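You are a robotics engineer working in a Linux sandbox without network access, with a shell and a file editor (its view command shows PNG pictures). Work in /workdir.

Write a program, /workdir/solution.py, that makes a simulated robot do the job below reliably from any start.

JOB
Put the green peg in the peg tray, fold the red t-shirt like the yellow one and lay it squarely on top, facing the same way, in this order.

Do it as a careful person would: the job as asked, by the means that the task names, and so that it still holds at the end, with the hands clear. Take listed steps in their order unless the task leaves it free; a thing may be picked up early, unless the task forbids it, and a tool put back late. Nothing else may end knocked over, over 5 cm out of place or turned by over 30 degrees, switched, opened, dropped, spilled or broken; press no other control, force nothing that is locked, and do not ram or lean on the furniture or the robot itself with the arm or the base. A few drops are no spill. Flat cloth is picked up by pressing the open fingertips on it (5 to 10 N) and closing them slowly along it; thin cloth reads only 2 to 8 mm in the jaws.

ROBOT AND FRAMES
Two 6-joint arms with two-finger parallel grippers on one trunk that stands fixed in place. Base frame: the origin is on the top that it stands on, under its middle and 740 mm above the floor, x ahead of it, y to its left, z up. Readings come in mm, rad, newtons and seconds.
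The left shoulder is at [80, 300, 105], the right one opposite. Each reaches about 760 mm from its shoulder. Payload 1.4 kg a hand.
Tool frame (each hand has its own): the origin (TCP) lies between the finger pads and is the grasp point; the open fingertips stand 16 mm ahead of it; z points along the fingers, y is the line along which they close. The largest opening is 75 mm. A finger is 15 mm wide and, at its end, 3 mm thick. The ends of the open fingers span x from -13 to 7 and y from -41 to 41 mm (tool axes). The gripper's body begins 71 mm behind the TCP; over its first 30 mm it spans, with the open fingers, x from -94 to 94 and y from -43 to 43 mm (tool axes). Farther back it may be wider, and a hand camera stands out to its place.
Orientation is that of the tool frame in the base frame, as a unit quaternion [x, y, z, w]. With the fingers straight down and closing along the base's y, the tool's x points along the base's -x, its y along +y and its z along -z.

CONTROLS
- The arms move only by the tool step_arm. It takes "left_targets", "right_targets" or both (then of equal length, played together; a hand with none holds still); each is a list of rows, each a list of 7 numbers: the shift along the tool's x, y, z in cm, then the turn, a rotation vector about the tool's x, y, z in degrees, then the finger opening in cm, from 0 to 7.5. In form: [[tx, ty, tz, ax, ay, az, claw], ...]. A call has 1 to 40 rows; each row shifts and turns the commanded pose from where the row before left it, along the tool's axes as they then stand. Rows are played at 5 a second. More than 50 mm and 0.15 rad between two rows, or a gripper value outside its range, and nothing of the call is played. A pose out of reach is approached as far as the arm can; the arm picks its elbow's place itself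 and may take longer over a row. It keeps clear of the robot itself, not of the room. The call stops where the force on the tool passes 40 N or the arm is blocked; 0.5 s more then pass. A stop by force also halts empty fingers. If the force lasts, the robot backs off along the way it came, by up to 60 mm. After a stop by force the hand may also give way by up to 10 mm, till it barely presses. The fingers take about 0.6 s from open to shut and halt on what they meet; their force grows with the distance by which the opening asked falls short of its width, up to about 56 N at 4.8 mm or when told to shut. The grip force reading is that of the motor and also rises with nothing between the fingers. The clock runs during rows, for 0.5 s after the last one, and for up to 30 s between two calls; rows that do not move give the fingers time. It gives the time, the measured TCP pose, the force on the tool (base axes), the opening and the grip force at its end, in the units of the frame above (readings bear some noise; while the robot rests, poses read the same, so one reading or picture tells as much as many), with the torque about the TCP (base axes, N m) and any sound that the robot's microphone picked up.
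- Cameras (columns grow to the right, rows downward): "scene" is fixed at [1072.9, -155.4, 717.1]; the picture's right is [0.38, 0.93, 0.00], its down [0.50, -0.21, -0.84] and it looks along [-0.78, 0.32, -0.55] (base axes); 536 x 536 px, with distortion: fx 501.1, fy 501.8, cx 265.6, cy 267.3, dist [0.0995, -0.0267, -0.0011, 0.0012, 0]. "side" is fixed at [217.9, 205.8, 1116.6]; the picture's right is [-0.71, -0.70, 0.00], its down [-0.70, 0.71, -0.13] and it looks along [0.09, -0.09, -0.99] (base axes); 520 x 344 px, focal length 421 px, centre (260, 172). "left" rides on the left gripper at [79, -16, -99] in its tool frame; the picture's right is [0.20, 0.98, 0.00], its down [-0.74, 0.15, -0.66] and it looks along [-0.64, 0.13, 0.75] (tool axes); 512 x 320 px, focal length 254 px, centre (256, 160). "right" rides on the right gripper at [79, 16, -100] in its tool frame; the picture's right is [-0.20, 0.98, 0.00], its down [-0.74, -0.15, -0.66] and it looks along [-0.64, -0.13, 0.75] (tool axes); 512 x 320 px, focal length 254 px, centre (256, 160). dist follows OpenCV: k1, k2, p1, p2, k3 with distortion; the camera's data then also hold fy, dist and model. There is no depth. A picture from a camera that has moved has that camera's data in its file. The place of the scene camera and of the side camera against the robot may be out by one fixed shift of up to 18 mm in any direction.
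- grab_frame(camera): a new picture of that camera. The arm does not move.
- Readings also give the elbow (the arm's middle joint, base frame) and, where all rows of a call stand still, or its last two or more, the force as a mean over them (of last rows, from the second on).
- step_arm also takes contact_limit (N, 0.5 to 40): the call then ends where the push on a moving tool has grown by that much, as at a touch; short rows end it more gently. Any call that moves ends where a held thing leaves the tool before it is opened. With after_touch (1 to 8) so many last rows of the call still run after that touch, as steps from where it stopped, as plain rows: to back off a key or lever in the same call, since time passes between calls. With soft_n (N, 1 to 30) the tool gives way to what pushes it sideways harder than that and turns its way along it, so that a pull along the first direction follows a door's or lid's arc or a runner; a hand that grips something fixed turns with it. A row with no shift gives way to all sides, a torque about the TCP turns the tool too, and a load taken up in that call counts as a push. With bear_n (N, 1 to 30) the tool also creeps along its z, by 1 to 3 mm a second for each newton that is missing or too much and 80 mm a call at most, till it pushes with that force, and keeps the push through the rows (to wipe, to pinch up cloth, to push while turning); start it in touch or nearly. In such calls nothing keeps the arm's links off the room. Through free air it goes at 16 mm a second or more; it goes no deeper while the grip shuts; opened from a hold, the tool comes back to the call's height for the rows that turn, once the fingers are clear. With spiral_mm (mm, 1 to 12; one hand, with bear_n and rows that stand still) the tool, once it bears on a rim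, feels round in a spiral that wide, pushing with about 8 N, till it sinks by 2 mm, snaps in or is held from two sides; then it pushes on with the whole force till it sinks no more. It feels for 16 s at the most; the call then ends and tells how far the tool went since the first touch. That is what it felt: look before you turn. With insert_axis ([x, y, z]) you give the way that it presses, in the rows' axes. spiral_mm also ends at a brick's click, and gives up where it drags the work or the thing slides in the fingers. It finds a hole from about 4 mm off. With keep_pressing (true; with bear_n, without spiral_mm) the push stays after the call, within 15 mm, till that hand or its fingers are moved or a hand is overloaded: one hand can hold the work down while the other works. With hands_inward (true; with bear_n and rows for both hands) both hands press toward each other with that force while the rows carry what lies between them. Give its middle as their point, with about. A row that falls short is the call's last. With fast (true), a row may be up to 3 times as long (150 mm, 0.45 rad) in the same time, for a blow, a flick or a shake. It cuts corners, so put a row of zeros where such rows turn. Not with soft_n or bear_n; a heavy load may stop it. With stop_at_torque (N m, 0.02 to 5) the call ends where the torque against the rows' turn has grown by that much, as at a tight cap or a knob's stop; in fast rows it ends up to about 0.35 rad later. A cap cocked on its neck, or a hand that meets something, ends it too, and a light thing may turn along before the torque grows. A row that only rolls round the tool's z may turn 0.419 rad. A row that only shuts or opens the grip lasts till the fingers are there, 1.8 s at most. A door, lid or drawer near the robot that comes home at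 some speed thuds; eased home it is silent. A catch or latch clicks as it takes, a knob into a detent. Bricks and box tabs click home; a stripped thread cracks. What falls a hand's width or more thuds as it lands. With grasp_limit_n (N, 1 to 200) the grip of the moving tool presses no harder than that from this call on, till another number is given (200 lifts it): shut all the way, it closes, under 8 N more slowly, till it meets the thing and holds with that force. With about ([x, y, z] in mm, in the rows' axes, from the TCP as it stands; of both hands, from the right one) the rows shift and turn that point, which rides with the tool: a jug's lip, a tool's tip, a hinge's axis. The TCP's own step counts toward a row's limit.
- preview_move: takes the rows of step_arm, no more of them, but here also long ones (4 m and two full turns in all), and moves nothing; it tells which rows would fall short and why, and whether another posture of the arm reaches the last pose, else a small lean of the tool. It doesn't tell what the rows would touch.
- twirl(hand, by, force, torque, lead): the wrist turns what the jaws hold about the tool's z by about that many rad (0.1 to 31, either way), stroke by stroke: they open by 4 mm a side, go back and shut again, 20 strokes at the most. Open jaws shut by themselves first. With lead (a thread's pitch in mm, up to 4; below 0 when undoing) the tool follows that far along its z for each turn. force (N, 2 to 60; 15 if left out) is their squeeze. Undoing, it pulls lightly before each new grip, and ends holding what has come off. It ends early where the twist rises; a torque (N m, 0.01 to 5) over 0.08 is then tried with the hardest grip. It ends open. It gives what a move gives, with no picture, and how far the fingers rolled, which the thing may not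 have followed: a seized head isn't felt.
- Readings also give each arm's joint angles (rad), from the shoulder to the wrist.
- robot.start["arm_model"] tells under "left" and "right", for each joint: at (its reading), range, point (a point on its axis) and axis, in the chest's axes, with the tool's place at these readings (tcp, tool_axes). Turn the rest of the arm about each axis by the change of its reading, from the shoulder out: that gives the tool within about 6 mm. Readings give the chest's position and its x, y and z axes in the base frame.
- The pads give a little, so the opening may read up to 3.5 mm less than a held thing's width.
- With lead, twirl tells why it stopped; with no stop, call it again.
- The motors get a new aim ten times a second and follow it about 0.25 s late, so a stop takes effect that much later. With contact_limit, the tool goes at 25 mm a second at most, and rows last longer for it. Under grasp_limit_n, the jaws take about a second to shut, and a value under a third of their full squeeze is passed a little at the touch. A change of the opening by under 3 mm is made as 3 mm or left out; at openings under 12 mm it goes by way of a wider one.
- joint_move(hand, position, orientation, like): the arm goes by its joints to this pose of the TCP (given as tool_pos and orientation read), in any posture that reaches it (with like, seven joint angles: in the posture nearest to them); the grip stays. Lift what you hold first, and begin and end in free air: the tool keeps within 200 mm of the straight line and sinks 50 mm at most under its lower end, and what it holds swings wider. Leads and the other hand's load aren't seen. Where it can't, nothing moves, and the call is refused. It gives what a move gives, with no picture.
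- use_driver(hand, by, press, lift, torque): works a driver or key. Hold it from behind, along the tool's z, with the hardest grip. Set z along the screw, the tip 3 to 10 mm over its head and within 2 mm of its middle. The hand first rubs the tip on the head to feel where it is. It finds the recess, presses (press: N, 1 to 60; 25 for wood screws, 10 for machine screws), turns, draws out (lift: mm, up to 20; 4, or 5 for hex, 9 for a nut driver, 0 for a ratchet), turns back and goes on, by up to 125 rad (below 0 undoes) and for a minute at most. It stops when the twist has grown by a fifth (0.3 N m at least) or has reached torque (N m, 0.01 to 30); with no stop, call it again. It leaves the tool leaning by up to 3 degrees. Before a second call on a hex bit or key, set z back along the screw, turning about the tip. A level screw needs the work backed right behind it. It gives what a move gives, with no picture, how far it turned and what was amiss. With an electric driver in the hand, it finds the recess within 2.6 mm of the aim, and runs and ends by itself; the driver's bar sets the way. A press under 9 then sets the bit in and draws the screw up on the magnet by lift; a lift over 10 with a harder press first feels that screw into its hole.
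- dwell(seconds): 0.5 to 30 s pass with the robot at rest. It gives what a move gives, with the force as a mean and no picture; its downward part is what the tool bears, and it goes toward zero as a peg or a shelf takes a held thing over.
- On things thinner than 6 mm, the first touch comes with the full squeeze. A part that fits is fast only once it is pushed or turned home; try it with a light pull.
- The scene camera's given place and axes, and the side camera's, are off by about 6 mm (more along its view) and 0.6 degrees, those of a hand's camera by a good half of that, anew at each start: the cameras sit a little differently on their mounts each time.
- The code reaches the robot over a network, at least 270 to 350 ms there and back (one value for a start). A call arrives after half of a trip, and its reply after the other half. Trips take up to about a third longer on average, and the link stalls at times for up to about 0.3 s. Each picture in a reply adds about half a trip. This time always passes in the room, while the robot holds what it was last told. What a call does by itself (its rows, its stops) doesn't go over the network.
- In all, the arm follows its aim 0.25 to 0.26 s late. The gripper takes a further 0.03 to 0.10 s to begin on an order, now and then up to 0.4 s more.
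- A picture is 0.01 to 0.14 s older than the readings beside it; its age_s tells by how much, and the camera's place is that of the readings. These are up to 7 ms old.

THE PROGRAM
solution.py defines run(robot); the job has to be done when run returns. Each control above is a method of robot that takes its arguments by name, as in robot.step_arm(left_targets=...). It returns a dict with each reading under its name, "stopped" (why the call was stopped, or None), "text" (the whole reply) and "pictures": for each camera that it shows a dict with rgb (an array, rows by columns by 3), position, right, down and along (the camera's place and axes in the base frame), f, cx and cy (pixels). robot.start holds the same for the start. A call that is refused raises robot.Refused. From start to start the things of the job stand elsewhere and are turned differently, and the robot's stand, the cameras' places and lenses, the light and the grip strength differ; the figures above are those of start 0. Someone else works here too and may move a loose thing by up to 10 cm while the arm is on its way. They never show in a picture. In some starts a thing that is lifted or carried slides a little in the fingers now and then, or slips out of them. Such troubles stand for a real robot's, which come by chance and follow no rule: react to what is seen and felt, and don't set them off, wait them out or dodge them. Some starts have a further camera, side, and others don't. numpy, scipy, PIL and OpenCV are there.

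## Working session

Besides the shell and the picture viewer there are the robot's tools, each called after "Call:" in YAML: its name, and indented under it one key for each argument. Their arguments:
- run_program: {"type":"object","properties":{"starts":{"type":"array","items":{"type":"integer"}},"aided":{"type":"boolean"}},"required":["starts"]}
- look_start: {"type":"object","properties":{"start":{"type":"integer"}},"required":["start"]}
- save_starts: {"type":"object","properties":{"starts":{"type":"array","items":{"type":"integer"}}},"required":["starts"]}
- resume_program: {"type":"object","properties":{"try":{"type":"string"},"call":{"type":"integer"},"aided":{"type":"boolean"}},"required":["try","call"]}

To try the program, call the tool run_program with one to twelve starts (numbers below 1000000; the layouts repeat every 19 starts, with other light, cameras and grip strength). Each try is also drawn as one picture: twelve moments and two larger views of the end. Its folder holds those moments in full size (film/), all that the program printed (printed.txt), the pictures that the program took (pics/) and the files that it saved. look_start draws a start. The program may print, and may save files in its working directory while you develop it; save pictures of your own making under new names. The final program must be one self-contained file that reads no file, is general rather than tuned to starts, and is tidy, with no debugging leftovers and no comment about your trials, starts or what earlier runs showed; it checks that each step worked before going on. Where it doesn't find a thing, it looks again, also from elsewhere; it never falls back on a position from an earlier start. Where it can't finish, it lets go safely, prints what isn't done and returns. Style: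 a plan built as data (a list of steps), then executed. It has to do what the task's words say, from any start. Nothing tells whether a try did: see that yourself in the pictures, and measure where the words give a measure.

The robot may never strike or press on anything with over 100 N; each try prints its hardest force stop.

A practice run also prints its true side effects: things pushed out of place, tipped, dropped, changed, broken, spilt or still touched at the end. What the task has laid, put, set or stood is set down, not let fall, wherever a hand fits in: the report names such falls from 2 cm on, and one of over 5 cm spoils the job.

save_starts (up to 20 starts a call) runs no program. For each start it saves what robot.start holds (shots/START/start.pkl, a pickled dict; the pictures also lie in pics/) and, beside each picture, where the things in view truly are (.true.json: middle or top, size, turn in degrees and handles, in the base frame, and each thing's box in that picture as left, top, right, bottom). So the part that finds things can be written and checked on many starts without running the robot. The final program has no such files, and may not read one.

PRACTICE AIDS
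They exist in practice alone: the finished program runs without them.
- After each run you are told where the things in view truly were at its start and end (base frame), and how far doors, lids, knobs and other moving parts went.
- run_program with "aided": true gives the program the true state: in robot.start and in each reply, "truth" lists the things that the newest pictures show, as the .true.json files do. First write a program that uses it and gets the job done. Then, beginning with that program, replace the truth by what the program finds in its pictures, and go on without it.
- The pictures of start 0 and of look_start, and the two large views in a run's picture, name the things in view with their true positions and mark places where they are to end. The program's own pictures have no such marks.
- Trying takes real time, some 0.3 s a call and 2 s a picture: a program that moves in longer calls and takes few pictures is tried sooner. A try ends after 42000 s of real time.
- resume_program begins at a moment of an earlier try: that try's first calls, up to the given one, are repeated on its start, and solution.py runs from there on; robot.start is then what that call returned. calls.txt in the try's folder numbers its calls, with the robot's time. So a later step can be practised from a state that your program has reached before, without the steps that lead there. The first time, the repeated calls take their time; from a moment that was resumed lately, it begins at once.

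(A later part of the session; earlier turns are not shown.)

```bash
cd /workdir; ls; ls src dev; wc -l src/*
```

```text
dev
log.txt
pics
runs
shots
solution.py
src
start0
dev:
balls.pkl
base.py
bstats.py
chk1.py
col.pkl
col.py
e1.py
e2.py
e3.py
e4.py
ed.py
fake.py
fake2.py
fin.py
fit2.py
fit3.py
fit4.py
fitcol.py
fitj.py
kin.py
last.py
m_scene_0.png
m_scene_1.png
m_scene_2.png
m_side_0.png
m_side_1.png
m_side_2.png
mk.sh
mont.py
mot0.py
o.png
o1.png
o2.png
o5.png
opt0.py
ortho.py
pinchstats.py
r10.py
r11.py
r12.py
r13.py
r14.py
r15.py
r16.py
r17.py
r19.py
r20.py
rep.py
seq.py
show.py
sol_019.py
src_011
src_012
src_013
src_014
src_015
src_016
src_017
src_019
src_020
t1.py
t10.py
t11.py
t12.py
t13.py
t14.py
t15.py
t16.py
t17.py
t18.py
t19.py
t2.py
t20.py
t3.py
t4.py
t5.py
t6.py
t7.py
t8.py
t9.py
tips.py
tr.py
tr2.py
vt.py

src:
1_kin.py
2_arms.py
3_see.py
4_work.py
5_job.py
dbg.py
mk.sh
  193 src/1_kin.py
  174 src/2_arms.py
  220 src/3_see.py
  214 src/4_work.py
  377 src/5_job.py
   88 src/dbg.py
    2 src/mk.sh
 1268 total
```

```bash
cd /workdir; cat src/1_kin.py src/2_arms.py
```

```text
"""Put the green peg in its tray, then fold the red t-shirt and lay it on the pile.

Lengths are in mm.  All places are in the table's frame: the base frame turned so that ALONG runs
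along the table's front edge, toward the pile, and INWARD away from that edge.  A hand's place is
that of its fingertips.
"""
import contextlib
import itertools
import math
import re
from collections import namedtuple

import cv2
import numpy as np
from scipy import ndimage
from scipy.spatial.transform import Rotation

# ---------------------------------------------------------------------------------- geometry

ALONG, INWARD, UP = np.eye(3)
FLAT = np.array([1.0, 1.0, 0.0])


def at(x, y, z=0.0):
    return np.array([x, y, z], float)


def length(vector):
    return float(np.linalg.norm(vector))


def unit(vector):
    return vector / max(length(vector), 1e-9)


def toward(angle):
    return at(math.cos(angle), math.sin(angle))


def bearing(vector):
    return math.atan2(vector[1], vector[0])


def left_of(vector):
    return at(-vector[1], vector[0])


def turned(angle):
    return np.column_stack([toward(angle), left_of(toward(angle)), UP])


def wrapped(angle, period=2 * math.pi):
    return (angle + period / 2) % period - period / 2


# -------------------------------------------------------------------------------- kinematics

HANDS = ("left", "right")
MOUNT_ANGLE = math.pi / 4
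TO_TABLE = turned(-MOUNT_ANGLE)
FOOT = {"left": TO_TABLE @ at(60, 300), "right": TO_TABLE @ at(60, -300)}
POLE = unit(TO_TABLE @ at(-0.28, 0, 1))
TIP = at(-3, 0, 16)
SHOULDER_OUT, SHOULDER_UP, UPPER_ARM, FOREARM, FOREARM_BEND = 20.0, 105.0, 264.0, 252.2, 0.2402
WRIST, HAND, CRANK = 74.0, 166.3 + TIP[2], 44.0 + TIP[0]
LOW = np.array([-2.5 - MOUNT_ANGLE, -1.53, 0.30, -1.535, -1.535, -2.059])
HIGH = np.array([2.5 - MOUNT_ANGLE, 2.05, 3.05, 1.535, 1.535, 2.059])
PARKED = {"left": np.array([0.55, -0.55, 1.9, 1.0, 0, 0]), "right": np.array([-1.45, -0.45, 1.8, 1.0, 0, 0])}

# Balls that cover a hand (tool axes) and, after them, the links behind it.
HAND_BALLS = np.array([[79, 0, -99], [30, 0, -120], [-44, 0, -105], [-70, 0, -88], [-20, 0, -45], [-44, 0, -166]]) - TIP
RADII = np.array([24, 18, 50, 40, 28, 45, 40, 48, 40, 42, 45, 55, 45.0])


def chain(hand, joints):
    """Fingertip places, tool axes and covering balls for rows of (pan, shoulder, elbow, pitch, yaw, roll)."""
    pan, lift, bend, pitch, yaw, roll = np.atleast_2d(joints).T[:, :, None]
    out, side = np.cos(pan) * ALONG + np.sin(pan) * INWARD, np.cos(pan) * INWARD - np.sin(pan) * ALONG

    def ray(angle):
        return np.sin(angle) * out + np.cos(angle) * UP

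    shoulder = FOOT[hand] + SHOULDER_UP * UP + SHOULDER_OUT * out
    elbow = shoulder + UPPER_ARM * ray(lift)
    wrist = elbow + FOREARM * ray(lift + bend - FOREARM_BEND)
    link, belly = ray(lift + bend + pitch), ray(lift + bend + pitch + math.pi / 2)
    knuckle = wrist + WRIST * link
    z, flank = np.cos(yaw) * link + np.sin(yaw) * side, np.cos(yaw) * side - np.sin(yaw) * link
    x, y = np.cos(roll) * belly + np.sin(roll) * flank, np.cos(roll) * flank - np.sin(roll) * belly
    tips, axes = knuckle + HAND * z + CRANK * x, np.stack([x, y, z], 2)
    links = [knuckle - 55 * belly, wrist, wrist - 35 * belly, (2 * wrist + elbow) / 3, (wrist + 2 * elbow) / 3,
             elbow, (elbow + shoulder) / 2]
    balls = np.concatenate([tips[:, None] + np.einsum("nij,kj->nki", axes, HAND_BALLS), np.stack(links, 1)], 1)
    return tips, axes, balls


def pose_of(hand, joints):
    tips, axes, _ = chain(hand, joints)
    return tips[0], axes[0]


def reach_with(hand, tip, wrists):
    """Joints that bring the fingertips to tip with each row of (slope, yaw, roll), and the spans they need."""
    slope, yaw, roll = wrists.T
    ahead = WRIST + HAND * np.cos(yaw) - CRANK * np.sin(roll) * np.sin(yaw)
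    aside = HAND * np.sin(yaw) + CRANK * np.sin(roll) * np.cos(yaw)
    offset = (tip - FOOT[hand]) * FLAT
    swing = np.arcsin(np.clip(aside / max(length(offset), 1.0), -0.99, 0.99))
    out = length(offset) * np.cos(swing) - SHOULDER_OUT - ahead * np.sin(slope) - CRANK * np.cos(roll) * np.cos(slope)
    up = tip[2] - SHOULDER_UP - ahead * np.cos(slope) + CRANK * np.cos(roll) * np.sin(slope)
    span = np.hypot(out, up)
    cosine = np.clip((span ** 2 - UPPER_ARM ** 2 - FOREARM ** 2) / (2 * UPPER_ARM * FOREARM), -0.999, 0.9999)
    bend = np.arccos(cosine) + FOREARM_BEND
    lift = np.arctan2(out, up) - np.arctan2(FOREARM * np.sqrt(1 - cosine ** 2), UPPER_ARM + FOREARM * cosine)
    return np.stack([bearing(offset) - swing, lift, bend, slope - lift - bend, yaw, roll], 1), span


def joints_for(hand, tip, axes):
    x, _, z = axes.T
    out = unit((tip - HAND * z - CRANK * x - FOOT[hand]) * FLAT)
    slope = wrapped(math.atan2(z @ out, z[2]) - 2.5) + 2.5
    belly = math.cos(slope) * out - math.sin(slope) * UP
    yaw = math.asin(np.clip(z @ left_of(out), -1, 1))
    roll = math.atan2(x @ np.cross(z, belly), x @ belly)
    return reach_with(hand, tip, np.array([[slope, yaw, roll]]))[0][0]


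# A hand's goal: where its fingertips go, and wishes (line in the tool, its direction, weight) for its attitude.
Goal = namedtuple("Goal", "tip wishes")
CLOSING, FINGERS = np.eye(3)[1:]


def gripping(tip, closing, pointing=-UP):
    """The goal with the fingers pointing that way and both fingertips level on the line of closing."""
    return Goal(tip, [(CLOSING, closing, at(4, 4, 30)), (FINGERS, unit(pointing), 2.0)])


def strain(hand, goal, wrists, boxes):
    """How far each candidate wrist misses the wishes, the joint ranges and the room it needs; and its balls."""
    joints, span = reach_with(hand, goal.tip, wrists)
    _, axes, balls = chain(hand, joints)
    near = balls[:, :9]
    terms = [weight * (axes @ line - direction) for line, direction, weight in goal.wishes]
    terms.append(0.6 * np.maximum(0, span - 498)[:, None])
    terms.append(60 * np.maximum(0, np.maximum(LOW + 0.1 - joints, joints - HIGH + 0.1)))
    girth = np.interp(balls[:, :, 2], (130, 190), (78, 62))
    overlaps = [RADII + 5 - balls[:, :, 2], RADII + girth - np.linalg.norm(np.cross(balls, POLE), axis=2)]
    for other, foot in FOOT.items():
        count, room = (6, 80) if other == hand else (9, 70)
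        overlaps.append(RADII[:count] + room - np.linalg.norm((balls[:, :count] - foot) * FLAT, axis=2))
    for box in boxes:
        outside = np.abs((near - box.centre * FLAT) @ turned(box.angle)) - at(*np.divide(box.size, 2), box.centre[2])
        overlaps.append(RADII[:9] + 5 - np.linalg.norm(np.maximum(0, outside), axis=2))
    return np.concatenate(terms + [0.3 * np.maximum(0, overlap) for overlap in overlaps], 1), balls


def solve(goals, start, boxes, idle=None, keep=0.25):
    """The posture near start that best meets the hands' goals, and its remaining strain."""
    first = np.concatenate([[start[hand][1:4].sum(), *start[hand][4:]] for hand in goals])
    count = len(first)
    resting = [chain(hand, joints)[2] for hand, joints in (idle or {}).items()]

    def residuals(wrists):
        terms, bodies = [keep * (wrists - first)], list(resting)
        for index, (hand, goal) in enumerate(goals.items()):
            term, balls = strain(hand, goal, wrists[:, 3 * index:3 * index + 3], boxes)
            terms.append(term)
            bodies.append(balls)
        if len(bodies) == 2:
            gaps = np.linalg.norm(bodies[0][:, :, None] - bodies[1][:, None], axis=3) - RADII[:, None] - RADII
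            terms.append(0.15 * np.maximum(0, 35 - gaps).reshape(len(wrists), -1))
        return np.concatenate(terms, 1)

    wrists, probes = first, np.vstack([np.zeros(count), 1e-5 * np.eye(count)])
    for _ in range(30):
        rows = residuals(wrists + probes)
        slopes = (rows[1:] - rows[0]) / 1e-5
        step = -np.linalg.solve(slopes @ slopes.T + 0.3 * np.eye(count), slopes @ rows[0])
        trials = wrists + np.outer([0, 1, 0.5, 0.25, 0.1, 0.03], step * min(1, 0.5 / (np.abs(step).max() + 1e-9)))
        costs = (residuals(trials) ** 2).sum(1)
        wrists = trials[costs.argmin()]
        if costs.min() > costs[0] - 1e-3:
            break
    posture = {hand: reach_with(hand, goal.tip, wrists[None, 3 * index:3 * index + 3])[0][0]
               for index, (hand, goal) in enumerate(goals.items())}
    return posture, float((residuals(wrists[None])[0, count:] ** 2).sum())


def solve_afresh(hand, goal, boxes):
    """One arm's best joints for a goal, from whichever way round the wrist gets there."""
    slope = 2.9 - max(0.0, goal.tip[2] - 100) / 250
    seeds = reach_with(hand, goal.tip, np.array([[slope, 0, roll] for roll in (-1.4, 0, 1.4)]))[0]
    return min((solve({hand: goal}, {hand: seed}, boxes, keep=0.02) for seed in seeds), key=lambda found: found[1])


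# ------------------------------------------------------------------------------------ motion

FRICTION = np.radians([0.45, 0.8, 0.9, 2.2, 2.0, 1.3])
SAG = np.radians([0, 0.3, -0.2, 0.6, 0, 0])
STIFFNESS = 1000.0 * np.array([80, 80, 80, 10, 10, 10])
FULL_STEP, FULL_TURN, MOST_ROWS, WATCHED_ROWS = 46.0, 0.14, 40, 14
CLEAR_HEIGHT, DEEPEST, HOLDING, FIRM = 115.0, 46.0, 0.7, 1.8

# A stretch of motion: postures to pass, the finger opening at its end, and the longest step of a row.
Leg = namedtuple("Leg", "postures opening step rows", defaults=(FULL_STEP, 1))


class Setback(Exception):
    """A step did not go as planned; the scene has to be looked at again."""


class Unseen(Setback):
    """A thing does not show in the pictures; it has to be looked for from other places."""


def pressing(posture, force):
    """The aim at which the soft joints make the fingertips bear straight down with force."""
    aims = {}
    for hand, joints in posture.items():
        heights = chain(hand, joints + np.vstack([np.zeros(6), 1e-4 * np.eye(6)]))[0][:, 2]
        levers = (heights[1:] - heights[0]) / 1e-4
        aims[hand] = joints - min(force, DEEPEST / (levers ** 2 / STIFFNESS).sum()) * levers / STIFFNESS
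    return aims


def paced(aims, leg):
    """Poses along the joint aims, for each hand, spaced evenly and no farther apart than the leg allows."""
    knots = np.arange(len(aims))
    fine = np.linspace(0, knots[-1], 16 * knots[-1] + 1)

    def between(hand, places):
        joints = np.array([aim[hand] for aim in aims])
        return chain(hand, np.stack([np.interp(places, knots, column) for column in joints.T], 1))[:2]

    effort = np.full(len(fine) - 1, 1e-6)
    for hand in aims[0]:
        tips, axes = between(hand, fine)
        turns = np.arccos(np.clip((np.einsum("nij,nij->n", axes[1:], axes[:-1]) - 1) / 2, -1, 1))
        shifts = np.linalg.norm(np.diff(tips, axis=0), axis=1)
        effort = np.maximum(effort, np.maximum(shifts / leg.step, turns / (FULL_TURN * max(1, leg.step / FULL_STEP))))
    total = np.concatenate([[0], np.cumsum(effort)])
    marks = np.linspace(0, total[-1], max(math.ceil(total[-1]), leg.rows) + 1)[1:]
    return {hand: list(zip(*between(hand, np.interp(marks, total, fine)))) for hand in aims[0]}


def rejoining(pose, step):
    """Two steps that lead from a pose to one of a path."""
    turn = Rotation.from_matrix(pose[1].T @ step[1]).as_rotvec()
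    return [(pose[0] + part * (step[0] - pose[0]), pose[1] @ Rotation.from_rotvec(part * turn).as_matrix(), step[2])
            for part in (1 / 3, 2 / 3)]


class Arms:
    """Plans and plays the arms' moves, aiming each joint ahead by what its friction holds back."""

    def __init__(self, robot):
        self.robot, self.reading, self.boxes, self.astray = robot, robot.start, [], set()
        self.aim = {hand: self.pose(hand) for hand in HANDS}
        self.claw = {hand: min(75.0, self.opening(hand)) for hand in HANDS}
        self.lead = {hand: np.array([FRICTION - SAG, -FRICTION - SAG]) for hand in HANDS}

    def pose(self, hand):
        axes = TO_TABLE @ Rotation.from_quat(self.reading[hand + "_orientation"]).as_matrix()
        return TO_TABLE @ self.reading[hand + "_tool_pos"] + axes @ TIP, axes

    def opening(self, hand):
        return self.reading[hand + "_opening"]

    def posture(self, hands=HANDS):
        return {hand: joints_for(hand, *self.pose(hand)) for hand in hands}

    def through(self, posture, stations, idle=None):
        """The postures that meet each station's goals in turn, from posture on, and their mean strain."""
        if idle is None:
            idle = self.posture([hand for hand in HANDS if hand not in posture])
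        postures, total = [], 0.0
        for goals in stations:
            posture, cost = solve(goals, posture, self.boxes, idle)
            postures.append(posture)
            total += cost
        return postures, total / len(stations)

    def shifted(self, posture, shift):
        """The posture with the fingertips moved by shift (one for all, or one a hand) in the same attitude."""
        goals = {}
        for hand, joints in posture.items():
            tip, axes = pose_of(hand, joints)
            goals[hand] = Goal(tip + (shift[hand] if isinstance(shift, dict) else shift),
                               [(CLOSING, axes[:, 1], at(8, 8, 30)), (FINGERS, axes[:, 2], 4.0)])
        return self.through(posture, [goals])[0][0]

    def raised(self, posture, height=CLEAR_HEIGHT):
        return self.shifted(posture, {hand: UP * max(0.0, height - pose_of(hand, joints)[0][2])
                                      for hand, joints in posture.items()})

    def travel(self, posture, opening):
        """Go to posture from above, over everything on the table."""
        way = [self.raised(self.posture(posture)), self.raised(posture), self.shifted(posture, 12 * UP)]
        self.move([Leg(way[:1], None), Leg(way[1:], opening), Leg([posture], opening, 12)], learn=True)

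    def park(self):
        if any(np.abs(joints - PARKED[hand]).max() > 0.15 for hand, joints in self.posture().items()):
            self.move([Leg([self.raised(self.posture()), PARKED], None)])

    def move(self, legs, learn=False, **options):
        """Play the legs.  With learn, they end in free air: note how far the joints trail their aims there.

        After a call that broke off, that tells where the aim has got to instead.
        """
        hands = list(legs[0].postures[0])
        posture = self.posture(hands)
        aims = [{hand: joints_for(hand, *self.aim[hand]) for hand in hands}]
        lead = {hand: aims[0][hand] - posture[hand] for hand in hands}
        run_up = {hand: np.zeros(6) for hand in hands}
        claw, paths = dict(self.claw), {hand: [] for hand in hands}
        for leg in legs:
            aims = aims[-1:]
            for following in leg.postures:
                for hand in hands:
                    change = following[hand] - posture[hand]
                    run_up[hand] = change + np.where(change * run_up[hand] >= 0, run_up[hand], 0)
                    lead[hand] = np.select([change > 0.002, change < -0.002], self.lead[hand], lead[hand])
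                posture = following
                aims.append({hand: np.clip(posture[hand] + lead[hand], LOW + 0.01, HIGH - 0.01) for hand in hands})
            for hand, poses in paced(aims, leg).items():
                openings = np.linspace(claw[hand], claw[hand] if leg.opening is None else leg.opening, len(poses) + 1)
                paths[hand] += [(*pose, opening) for pose, opening in zip(poses, openings[1:])]
                claw[hand] = openings[-1]
        self.play(paths, fast=any(leg.step > FULL_STEP for leg in legs), **options)
        for hand, joints in self.posture(hands if learn else []).items():
            if hand in self.astray:
                self.aim[hand], self.astray = pose_of(hand, joints + lead[hand]), self.astray - {hand}
                continue
            for known, moved in zip(self.lead[hand], (run_up[hand] > 0.03, run_up[hand] < -0.03)):
                known[moved] += 0.6 * np.clip(aims[-1][hand] - joints - known, -FRICTION, FRICTION)[moved]

    def rows(self, hand, path):
        rows = []
        for tip, axes, opening in path:
            last_tip, last_axes = self.aim[hand]
            shift = last_axes.T @ (tip - axes @ TIP - last_tip) + TIP
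            turn = Rotation.from_matrix(last_axes.T @ axes).as_rotvec(degrees=True)
            rows.append([*(shift / 10).tolist(), *turn.tolist(), float(opening) / 10])
            self.aim[hand], self.claw[hand] = (tip, axes), opening
        return rows

    def play(self, paths, most=MOST_ROWS, **options):
        """Play each hand's poses in calls of at most so many rows; a thing that only shifts in the fingers does not end them."""
        while any(paths.values()):
            count = max(map(len, paths.values()))
            done = math.ceil(count / math.ceil(count / most))
            rows = {hand + "_targets": self.rows(hand, path[:done]) for hand, path in paths.items()}
            try:
                self.reading = self.robot.step_arm(**rows, **options)
            except self.robot.Refused as refusal:
                self.reading = dict(self.robot.dwell(seconds=0.5), stopped=str(refusal))
            stopped = self.reading["stopped"]
            if stopped or "out of reach" in self.reading["text"]:
                self.aim.update({hand: self.pose(hand) for hand in paths})
                shifted = re.search(r"row (\d+).*left the tool", stopped or "")
                if not shifted or min(map(self.opening, paths)) < HOLDING:
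                    self.astray |= set(paths)
                    raise Setback(stopped or "a pose was out of reach")
                done = int(shifted[1]) - 1
            paths = {hand: path[done:] for hand, path in paths.items()}
            if stopped:
                paths = {hand: rejoining(self.aim[hand], path[0]) + path for hand, path in paths.items()}
```

```bash
cd /workdir; cat src/3_see.py src/4_work.py
```

```text
# ------------------------------------------------------------------------------------ vision

CELL, GRID_CORNER, GRID_SHAPE = 2.0, at(-230, -500), (390, 620)

# Colours as (least hue, greatest hue, least saturation), measured against the bare table.
HUES = {"red": (-35, 25, 0.27), "brown": (22, 62, 0.17), "yellow": (58, 100, 0.21), "green": (100, 178, 0.13),
        "blue": (190, 280, 0.17)}
TRAY_COLOURS = ("brown", "blue", "green")
COLLAR, NECKLINE = 57.0, 40.0

# A rectangular thing: the middle of its top, the bearing of its length, and (length, width).
Box = namedtuple("Box", "centre angle size")


def cell_of(point):
    return np.round((point - GRID_CORNER)[..., :2] / CELL).astype(int)


def place_of(cells):
    return GRID_CORNER + CELL * np.asarray(cells, float) @ np.eye(2, 3)


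GRID = place_of(np.dstack(np.indices(GRID_SHAPE)[::-1]))


def window(field, point, half):
    """The part of a map that lies within half cells of point; zero beyond the map."""
    column, row = cell_of(point)
    return cv2.warpAffine(field, np.float32([[1, 0, half - column], [0, 1, half - row]]), (2 * half + 1,) * 2)


class View:
    """A picture, with what is needed to lay it out as a map of the table."""

    def __init__(self, camera, picture, arms, white=np.array([0.06, 0.16, 5.0]), shift=0.0):
        self.picture = picture
        self.position = TO_TABLE @ picture["position"] + shift
        self.axes = TO_TABLE @ np.column_stack([picture[name] for name in ("right", "down", "along")])
        logs = np.log(cv2.GaussianBlur(np.float32(picture["rgb"]), (0, 0), 0.7) + 4)
        self.tones = np.dstack([logs[..., 0] - logs[..., 1], logs[..., 1] - logs[..., 2], logs.mean(2)])
        self.clear = self.unhidden(camera, arms)
        self.white = self.table_tone(white)

    def pixels(self, points):
        x, y, depth = np.moveaxis((points - self.position) @ self.axes, -1, 0)
        x, y = x / np.maximum(depth, 1), y / np.maximum(depth, 1)
        if "dist" in self.picture:
            k1, k2, p1, p2, k3 = self.picture["dist"]
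            square = np.minimum(x * x + y * y, 1.5)
            gain = 1 + square * (k1 + square * (k2 + square * k3))
            x, y = (x * gain + 2 * p1 * x * y + p2 * (square + 2 * x * x),
                    y * gain + 2 * p2 * x * y + p1 * (square + 2 * y * y))
        focal = self.picture["f"]
        pixels = np.stack([self.picture["cx"] + focal * x, self.picture["cy"] + self.picture.get("fy", focal) * y], -1)
        return np.where(depth[..., None] > 1, np.clip(pixels - 0.5, -5000, 5000), -5000).astype(np.float32)

    def unhidden(self, camera, arms):
        """Which pixels the robot itself does not cover."""
        clear = np.ones(self.tones.shape[:2], np.uint8)
        balls = [(height * POLE, 45 if height < 40 else 16) for height in range(20, 900, 20)]
        for hand, joints in arms.posture().items():
            tip, axes = arms.pose(hand)
            if hand == camera:
                gap = arms.opening(hand) / 2
                solids = [[(x, side * y, z) for z, xs, ys in ((3, (-13, 13), (gap - 3, gap + 7)),
                                                              (-40, (-20, 22), (gap - 3, gap + 22)),
                                                              (-75, (-20, 22), (gap - 3, gap + 27)))
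                           for x in xs for y in ys] for side in (-1, 1)]
                solids.append([(x, y, z) for x in (-60, 14) for y in (-52, 52) for z in (-70, -95)])
                for solid in solids:
                    cv2.fillConvexPoly(clear, cv2.convexHull(np.int32(self.pixels(tip + solid @ axes.T))), 0)
            else:
                balls += list(zip(chain(hand, joints)[2][0], RADII))
                balls += [(tip + axes @ at(0, side * arms.opening(hand) / 2, -20), 20) for side in (-1, 1)]
            balls += [(FOOT[hand] + height * UP, 55) for height in (30, 100, 170)]
        rows, columns = np.indices(clear.shape)[:, 1::3, 1::3]
        rays = np.dstack([columns - self.picture["cx"], rows - self.picture["cy"], np.full(rows.shape, self.picture["f"])])
        rays = rays @ self.axes.T / np.linalg.norm(rays, axis=2, keepdims=True)
        centres, radii = (np.array(column) for column in zip(*balls))
        tangents = np.sqrt(np.maximum(1, ((centres - self.position) ** 2).sum(1) - (radii + 12) ** 2))
        free = np.uint8((rays @ (centres - self.position).T < tangents).all(2))
        return clear * cv2.resize(free, clear.shape[::-1], interpolation=cv2.INTER_NEAREST)

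    def sample(self, height):
        """The tones on the level plane at height, and where they are known."""
        pixels = self.pixels(GRID + height * UP)
        return cv2.remap(self.tones, pixels, None, cv2.INTER_LINEAR), cv2.remap(self.clear, pixels, None, cv2.INTER_NEAREST)

    def table_tone(self, usual):
        """The tone of the bare table, or the usual one where too little of it shows."""
        tones, known = self.sample(0)
        pale = tones[(known > 0) & (np.abs(tones[..., 0]) < 0.25) & (np.abs(tones[..., 1] - 0.12) < 0.32)
                     & (np.abs(GRID[..., 1] + 80) < 250)]
        return np.median(pale[pale[:, 2] >= np.median(pale[:, 2])], 0) if len(pale) > 400 else usual

    def map(self, colours, height):
        """Evidence for the colours on the plane at height: 1 where seen, -1 where not, 0 where unknown."""
        tones, known = self.sample(height)
        a, b, _ = np.moveaxis(tones - self.white, -1, 0)
        hue, saturation = (np.degrees(np.arctan2(b, a)) + 60) % 360 - 60, np.hypot(a, b)
        strength = np.max([saturation / least * ((hue > low) & (hue < high))
                           for low, high, least in map(HUES.get, colours)], 0)
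        return np.float32(np.clip(4 * (strength - 1), -1, 1) * known)

    def collar(self, near, up, reach):
        """The middle of the collar's round seams near a point, and how clearly they show (0 to 1)."""
        angles, steps = np.linspace(-1.3, 1.3, 60), np.arange(-reach, reach + 1, CELL)
        arc = np.outer(-np.cos(angles), up) + np.outer(np.sin(angles), left_of(up))
        centres = (near + steps[:, None, None] * up + steps[:, None] * left_of(up)).reshape(-1, 3)
        distance = length(near - self.position)
        light = cv2.GaussianBlur(self.tones[..., 2], (0, 0), 0.7 * self.picture["f"] / distance)
        red = np.float32(self.clear * (self.tones[..., 0] - self.white[0] > HUES["red"][2]))

        def ring(image, radius):
            values = cv2.remap(image, self.pixels(centres[:, None] + radius * arc), None, cv2.INTER_LINEAR)
            return ndimage.uniform_filter1d(values, 5, axis=1)

        def seam(radius):
            flanks = np.array([[ring(light, radius + give + side) - ring(light, radius + give) for give in (-2, 0, 2)]
                               for side in (-5, 5)])
            darker = (flanks.min(0) - 0.3 * np.ptp(flanks, axis=0)).max(0)
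            return (np.clip(darker / 0.05, -0.3, 1) * ring(red, radius + 6)).mean(1)

        scores = 0.6 * seam(COLLAR) + 0.4 * seam(NECKLINE) if distance < 500 else seam(COLLAR)
        scores = ndimage.gaussian_filter(scores.reshape(len(steps), -1), 0.7).ravel()
        best = (scores - 0.1 * ((centres - near) ** 2).sum(1) / reach ** 2).argmax()
        return centres[best], float(scores[best])

    def front_edge(self):
        """How far inward the table's front edge lies: where the bare top ends."""
        tones, known = self.sample(0)
        a, b, light = np.moveaxis(tones - self.white, -1, 0)
        bare = known * np.where((np.hypot(a, b) < 0.1) & (light > -0.45), 1.0, -1.0)
        rise = np.cumsum(bare[:, np.abs(GRID[0, :, 0] - 300) < 450].sum(1))
        sharpness = rise[20:] - 2 * rise[10:-10] + rise[:-20]
        return GRID[10 + sharpness[:GRID_SHAPE[0] // 3].argmax(), 0, 1] + CELL / 2


def agreement(field, pattern, slack):
    """The shift of pattern, from the middle of field, at which both agree best, and how well (-1 to 1)."""
    overlap = cv2.matchTemplate(np.abs(field), np.abs(pattern), cv2.TM_CCORR)
    scores = cv2.matchTemplate(field, pattern, cv2.TM_CCORR) / (overlap + 0.05 * np.abs(pattern).sum() + 1e-6)
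    shifts = CELL * (np.dstack(np.indices(scores.shape)[::-1]) - len(scores) // 2)
    best = np.unravel_index((scores - 0.02 * (shifts ** 2).sum(2) / slack ** 2).argmax(), scores.shape)
    return at(*shifts[best]), float(scores[best])


def fit_shape(field, corners, centre, angles, reach, slack=60.0, margin=12.0):
    """Where near centre, and at which of the angles, a polygon best matches a map; and how well."""
    half = int((np.linalg.norm(corners, axis=1).max() + margin) / CELL) + 2
    part, best = window(field, centre, half + int(reach / CELL)), None
    for angle in angles:
        inside = np.zeros((2 * half + 1,) * 2, np.uint8)
        cv2.fillPoly(inside, [np.int32(16 * (corners @ turned(angle)[:2, :2].T / CELL + half))], 1, shift=4)
        depth = ndimage.distance_transform_edt(inside) * CELL
        around = ndimage.distance_transform_edt(1 - inside) * CELL <= margin
        pattern = np.where(inside, np.where(depth <= margin, 1.0, 0.15), -1.0 * around)
        shift, score = agreement(part, np.float32(pattern), slack)
        if best is None or score > best[2]:
            best = (place_of(cell_of(centre)) + shift + centre[2] * UP, angle, score)
    return best


def corners_of(size):
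    return np.array([[1, 1], [-1, 1], [-1, -1], [1, -1]]) * np.divide(size, 2)


def blobs(field, least_area):
    """The outlines of the patches in a map, largest first; hidden cells count as the nearest known ones."""
    gap, nearest = ndimage.distance_transform_edt(field == 0, return_indices=True)
    mask = np.uint8((field[tuple(nearest)] > 0) & (gap < 25))
    mask = cv2.morphologyEx(cv2.morphologyEx(mask, cv2.MORPH_CLOSE, np.ones((3, 3))), cv2.MORPH_OPEN, np.ones((3, 3)))
    contours = sorted(cv2.findContours(mask, cv2.RETR_EXTERNAL, cv2.CHAIN_APPROX_NONE)[0], key=cv2.contourArea, reverse=True)
    return [evenly(place_of(contour[:, 0])) for contour in contours if cv2.contourArea(contour) * CELL ** 2 >= least_area]


def evenly(outline):
    """The closed outline, smoothed, with one point to a millimetre; it runs clockwise."""
    outline = ndimage.uniform_filter1d(outline, 3, axis=0, mode="wrap")
    arcs = np.concatenate([[0], np.cumsum(np.linalg.norm(outline - np.roll(outline, -1, 0), axis=1))])
    return np.column_stack([np.interp(np.arange(arcs[-1]), arcs[:-1], column, period=arcs[-1]) for column in outline.T])


def stretch(outline, point, start, end):
    """The part of an outline from start to end millimetres on from point, which count clockwise."""
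    nearest = np.linalg.norm(outline - point, axis=1).argmin()
    return outline[(nearest + np.arange(start, end, np.sign(end - start))) % len(outline)]


def line_through(points):
    """A point on the line that most of the points lie on, and its direction from the first to the last."""
    dx, dy, x, y = cv2.fitLine(np.float32(points[:, :2]), cv2.DIST_L1, 0, 0.01, 0.01).ravel()
    return at(x, y), at(dx, dy) * np.sign(at(dx, dy) @ (points[-1] - points[0]) or 1)


def crossing(outline, point, direction):
    """Where the line from point in a direction last leaves an outline."""
    aside = np.abs((outline - point) @ left_of(direction))
    return point + direction * ((outline[aside < aside.min() + 3] - point) @ direction).max()


def box_round(outline, height=0.0):
    centre, size, degrees = cv2.minAreaRect(np.float32(outline[:, :2]))
    angle = math.radians(degrees) + (math.pi / 2 if size[1] > size[0] else 0)
    return Box(at(*centre, height), wrapped(angle, math.pi), (max(size), min(size)))


def farthest(outline, direction):
    """The end of an outline in a direction."""
    extent = outline @ unit(direction)
    ends = outline[extent > extent.max() - 3]
    return ends[np.linalg.norm(ends - outline[extent.argmax()], axis=1) < 25].mean(0)


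def inward_at(outline, point, radius=45):
    """The direction from a point on an outline into the shape."""
    near = stretch(outline, point, -radius, radius)
    return unit(6 * left_of(unit(near[0] - near[-1])) + near.mean(0) - point)


# ------------------------------------------------------------------------- looking and taking

HOVER, PRESS = 42.0, 5.0
LOOKOUTS = (-0.6, -1.4, -2.0)

# Where the fingers go down: their middle, the line along which they close, their opening, how far the hand moves
# while they close, so that one finger can stay where it is, the way they should point, and the tool axes found for it.
Pinch = namedtuple("Pinch", "point closing opening sweep pointing axes", defaults=(np.zeros(3), -UP, None))

# A place for each hand, with the turn since the pinch and the way the fingers point.  With a hinge, the hand may
# only swing about that line of the cloth.
Station = namedtuple("Station", "places turn pointing hinge", defaults=(0.0, -UP, None))


def attitude(closing, pointing):
    tilt = np.cross(-UP, unit(pointing))
    upright = np.column_stack([left_of(closing), closing, -UP])
    return Rotation.from_rotvec(unit(tilt) * math.asin(min(1.0, length(tilt)))).as_matrix() @ upright


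def goal_at(station, hand, pinch, miss):
    turn = turned(station.turn)
    wishes = list(zip(np.eye(3), attitude(turn @ pinch.closing, station.pointing).T, (1, 1, 1.5)))
    if station.hinge is not None:
        wishes.append((station.hinge @ pinch.axes, turn @ station.hinge, 3))
    return Goal(station.places[hand] + miss, wishes)


class Bench:
    """The robot at its table: looks at it, and takes hold of things where the hand cameras see them.

    The overview is the picture of a fixed camera.  A hand's miss is what has to be added to a place in the overview
    for that hand to get there.
    """

    def __init__(self, robot):
        self.robot, self.arms = robot, Arms(robot)
        self.whites = {camera: View(camera, picture, self.arms).white
                       for camera, picture in robot.start["pictures"].items()}
        self.fixed = [camera for camera in ("side", "scene") if camera in self.whites]
        self.offset, self.views, self.edge = np.zeros(3), [], None
        self.misses = {hand: np.zeros(3) for hand in HANDS}
        self.pinches, self.posture, self.pending, self.taken, self.least = {}, {}, [], None, FIRM

    def grab(self, camera):
        picture = self.robot.grab_frame(camera=camera)["pictures"][camera]
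        view = View(camera, picture, self.arms, self.whites[camera], self.offset * (camera == self.fixed[0]))
        self.whites[camera] = view.white
        return view

    def look(self, all_round=False):
        """Take a new overview with the arms out of the way; all round, other pictures fill in what it does not show."""
        arms, others = self.arms, []
        arms.park()
        for angle in LOOKOUTS if all_round else ():
            goal = gripping(FOOT["left"] + 270 * toward(angle) + 220 * UP, left_of(toward(angle)))
            arms.travel(solve_afresh("left", goal, arms.boxes)[0], 0)
            others.append(self.grab("left"))
        arms.park()
        self.views = [self.grab(camera) for camera in self.fixed[:1 + all_round]] + others
        self.edge = self.views[0].front_edge()

    def map(self, colours, height, views=None):
        """The map from the first of the views that sees each cell; without views, of what lies on the table."""
        field = np.zeros(GRID_SHAPE, np.float32)
        for view in views or self.views:
            field = np.where(field == 0, view.map(colours, height), field)
        return np.where(GRID[..., 1] < self.edge - (35 if views else 0), np.float32(0 if views else -1), field)

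    def find_box(self, colours, height, sizes):
        """The patch of these colours whose length and width lie within sizes."""
        for views in [self.views] + [[view] for view in self.views[1:]]:
            field = self.map(colours, height, views) * (GRID[..., 1] > self.edge)
            for outline in blobs(field, 0.5 * sizes[0][0] * sizes[1][0]):
                box = box_round(outline, height)
                if all(low <= side <= high for side, (low, high) in zip(box.size, sizes)):
                    angles = box.angle + np.radians(np.arange(-6, 7, 1.5))
                    return Box(*fit_shape(field, corners_of(box.size), box.centre, angles, 10)[:2], box.size)
        raise Unseen("nothing %s of the right size is in view" % colours[0])

    def find_again(self, view, colours, box, slack=25.0):
        """The box as a hand camera sees it from close by."""
        centre, angle, score = fit_shape(self.map(colours, box.centre[2], [view]), corners_of(box.size), box.centre,
                                         box.angle + np.radians(np.arange(-12, 13, 2)), 50, slack)
        if score < 0.5:
            raise Setback("the %s thing is not where it was" % colours[0])
        return Box(centre, angle, box.size)

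    def cloth(self, height=3.0):
        outlines = blobs(self.map(["red"], height), 8000)
        if not outlines:
            raise Unseen("the red t-shirt is not in view")
        return outlines[0]

    def displacement(self, seen, colour, height, point, known):
        """How far from its place in the overview a hand camera's map shows the colour around point."""
        half, reach, known = 70, 22, CELL * np.round(known * FLAT / CELL)
        spread = cv2.getGaussianKernel(2 * half + 1, 50 / CELL)
        shift, score = agreement(window(self.map([colour], height, self.views[:1]), point, half + reach),
                                 np.float32(window(seen, point + known, half) * (spread @ spread.T)), 18.0)
        if score < 0.6:
            raise Setback("the %s t-shirt is not where it was" % colour)
        return known - shift

    def miss(self, hand, view, point, height):
        """The hand's miss at a point on the cloth.  A slanted view counts for little along its line of sight."""
        known, ray = self.misses[hand] * FLAT, point - view.position
        change = self.displacement(self.map(["red"], height, [view]), "red", height, point, known) - known
        doubt = 1 / (1 + (1.3 * ray[2] / length(ray * FLAT)) ** 4)
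        return known + change - doubt * (change @ unit(ray * FLAT)) * unit(ray * FLAT)

    def stance(self, pinches, route=()):
        """The posture for the pinches, and the pinches with the hands the way round that also suits the route."""
        arms, options, best = self.arms, [], None
        for hand, pinch in pinches.items():
            goals = [gripping(pinch.point, side * pinch.closing, pinch.pointing) for side in (1, -1)]
            options.append([(hand, goal, solve_afresh(hand, goal, arms.boxes)[0][hand]) for goal in goals])
        stations = [station for leg in route for station in leg.postures][1::2]
        for choice in itertools.product(*options):
            goals = {hand: goal for hand, goal, _ in choice}
            posture = arms.through({hand: joints for hand, _, joints in choice}, [goals])[0][0]
            (posture,), cost = arms.through(posture, [goals])
            chosen = {hand: pinch._replace(closing=goals[hand].wishes[0][1], axes=pose_of(hand, posture[hand])[1])
                      for hand, pinch in pinches.items()}
            cost = 3 * cost + 0.1 * sum(joints[5] ** 2 for joints in posture.values())
            if stations and (best is None or cost < best[0]):
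                cost += 2 * arms.through(posture, [{hand: goal_at(one, hand, pinch, 0) for hand, pinch in chosen.items()}
                                                   for one in stations])[1]
            if best is None or cost < best[0]:
                best = cost, posture, chosen
        return best[1:]

    def line_up(self, posture, height, aside=None):
        """Hover over the pinches, or aside from them, and find each hand's miss there.  Returns the hands' views."""
        arms, opening = self.arms, max(pinch.opening for pinch in self.pinches.values())
        arms.travel(arms.shifted(posture, {hand: self.misses[hand] + HOVER * UP + (aside or {}).get(hand, 0)
                                           for hand in posture}), opening)
        views = {hand: self.grab(hand) for hand in posture}
        self.misses.update({hand: self.miss(hand, view, self.pinches[hand].point, height) for hand, view in views.items()})
        return views

    def settle(self, posture, opening):
        """Bring the fingertips to just over the posture, correcting for where the joints come to rest."""
        arms = self.arms
        for height in (30, 20):
            arms.move([Leg([arms.shifted(posture, height * UP)], opening, 12)], learn=True)
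            if all(length((arms.pose(hand)[0] - pose_of(hand, joints)[0]) * FLAT) < 3 for hand, joints in posture.items()):
                break

    def touch(self, posture, opening, force):
        """Set the fingertips down on the posture's places, bearing with force."""
        arms = self.arms
        arms.travel(arms.shifted(posture, 45 * UP), opening)
        arms.move([Leg([arms.shifted(posture, 20 * UP)], None, 13), Leg([posture], None, 7),
                   Leg([pressing(posture, force)], None, 9)])

    def pinch(self, posture):
        """Press the open fingertips on the cloth and close them along it.  A slight hold will do only at a second go."""
        arms, opening = self.arms, max(pinch.opening for pinch in self.pinches.values())
        posture = arms.shifted(posture, self.misses)
        closed = arms.shifted(posture, {hand: pinch.sweep for hand, pinch in self.pinches.items()})
        self.settle(posture, opening)
        arms.move([Leg([arms.shifted(posture, 8 * UP)], opening, 14), Leg([posture], opening, 9),
                   Leg([pressing(posture, PRESS)], opening, 16), Leg([pressing(arms.shifted(closed, -5 * UP), PRESS)], 0, rows=4)])
        if min(map(arms.opening, self.pinches)) < self.least:
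            self.least = HOLDING
            raise Setback("the fingers caught too little cloth")
        self.least, self.posture, self.taken = FIRM, closed, arms.shifted(closed, 15 * UP)
        self.pending = [Leg([arms.shifted(closed, 10 * UP)], 0)]

    def take(self, pinches, route, height=3.0):
        """Pinch the cloth so that it can be led along the route."""
        posture, self.pinches = self.stance(pinches, route)
        self.line_up(posture, height)
        self.pinch(posture)

    def lead(self, route):
        """Take the hands along the route's stations."""
        legs, self.pending = self.pending, []
        for leg in route:
            stations = [{hand: goal_at(station, hand, pinch, self.misses[hand]) for hand, pinch in self.pinches.items()}
                        for station in leg.postures]
            legs.append(leg._replace(postures=self.arms.through(self.posture, stations)[0]))
            self.posture = legs[-1].postures[-1]
        self.arms.move(legs, most=WATCHED_ROWS)
        if route[-1].opening == 0 and min(map(self.arms.opening, self.pinches)) < HOLDING:
            raise Setback("the cloth slipped from the fingers")

    def release(self, last, opening, brush=np.zeros(3)):
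        """Open the fingers at the last station, moving along brush, and lift them away."""
        middle, self.taken = sum(last.places.values()) / len(last.places), None

        def moved(shift, apart=0):
            return [last._replace(places={hand: place + shift + unit(place - middle) * max(0, apart - length(place - middle))
                                          for hand, place in last.places.items()})]

        try:
            self.lead([Leg(moved(0.4 * brush + UP), opening, rows=2), Leg(moved(brush + 14 * UP), opening, 25),
                       Leg(moved(1.2 * brush + 45 * UP) + moved(1.3 * brush + 100 * UP, 120), opening)])
        except Setback:
            self.let_go()

    def let_go(self):
        """Open the hands and lift them clear.  What they hold up in the air is first set down where it was taken."""
        arms, taken, self.taken = self.arms, self.taken, None
        tips = [arms.pose(hand)[0] for hand in taken or () if arms.opening(hand) > HOLDING]
        if any(tip[2] > 90 or tip[1] < self.edge + 30 for tip in tips):
            with contextlib.suppress(Setback):
                arms.travel(taken, None)
        posture = arms.posture()
        arms.move([Leg([arms.shifted(posture, 2 * UP)], 40, rows=3), Leg([arms.raised(posture)], 40, 30)],
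                  learn=True, grasp_limit_n=200)
```

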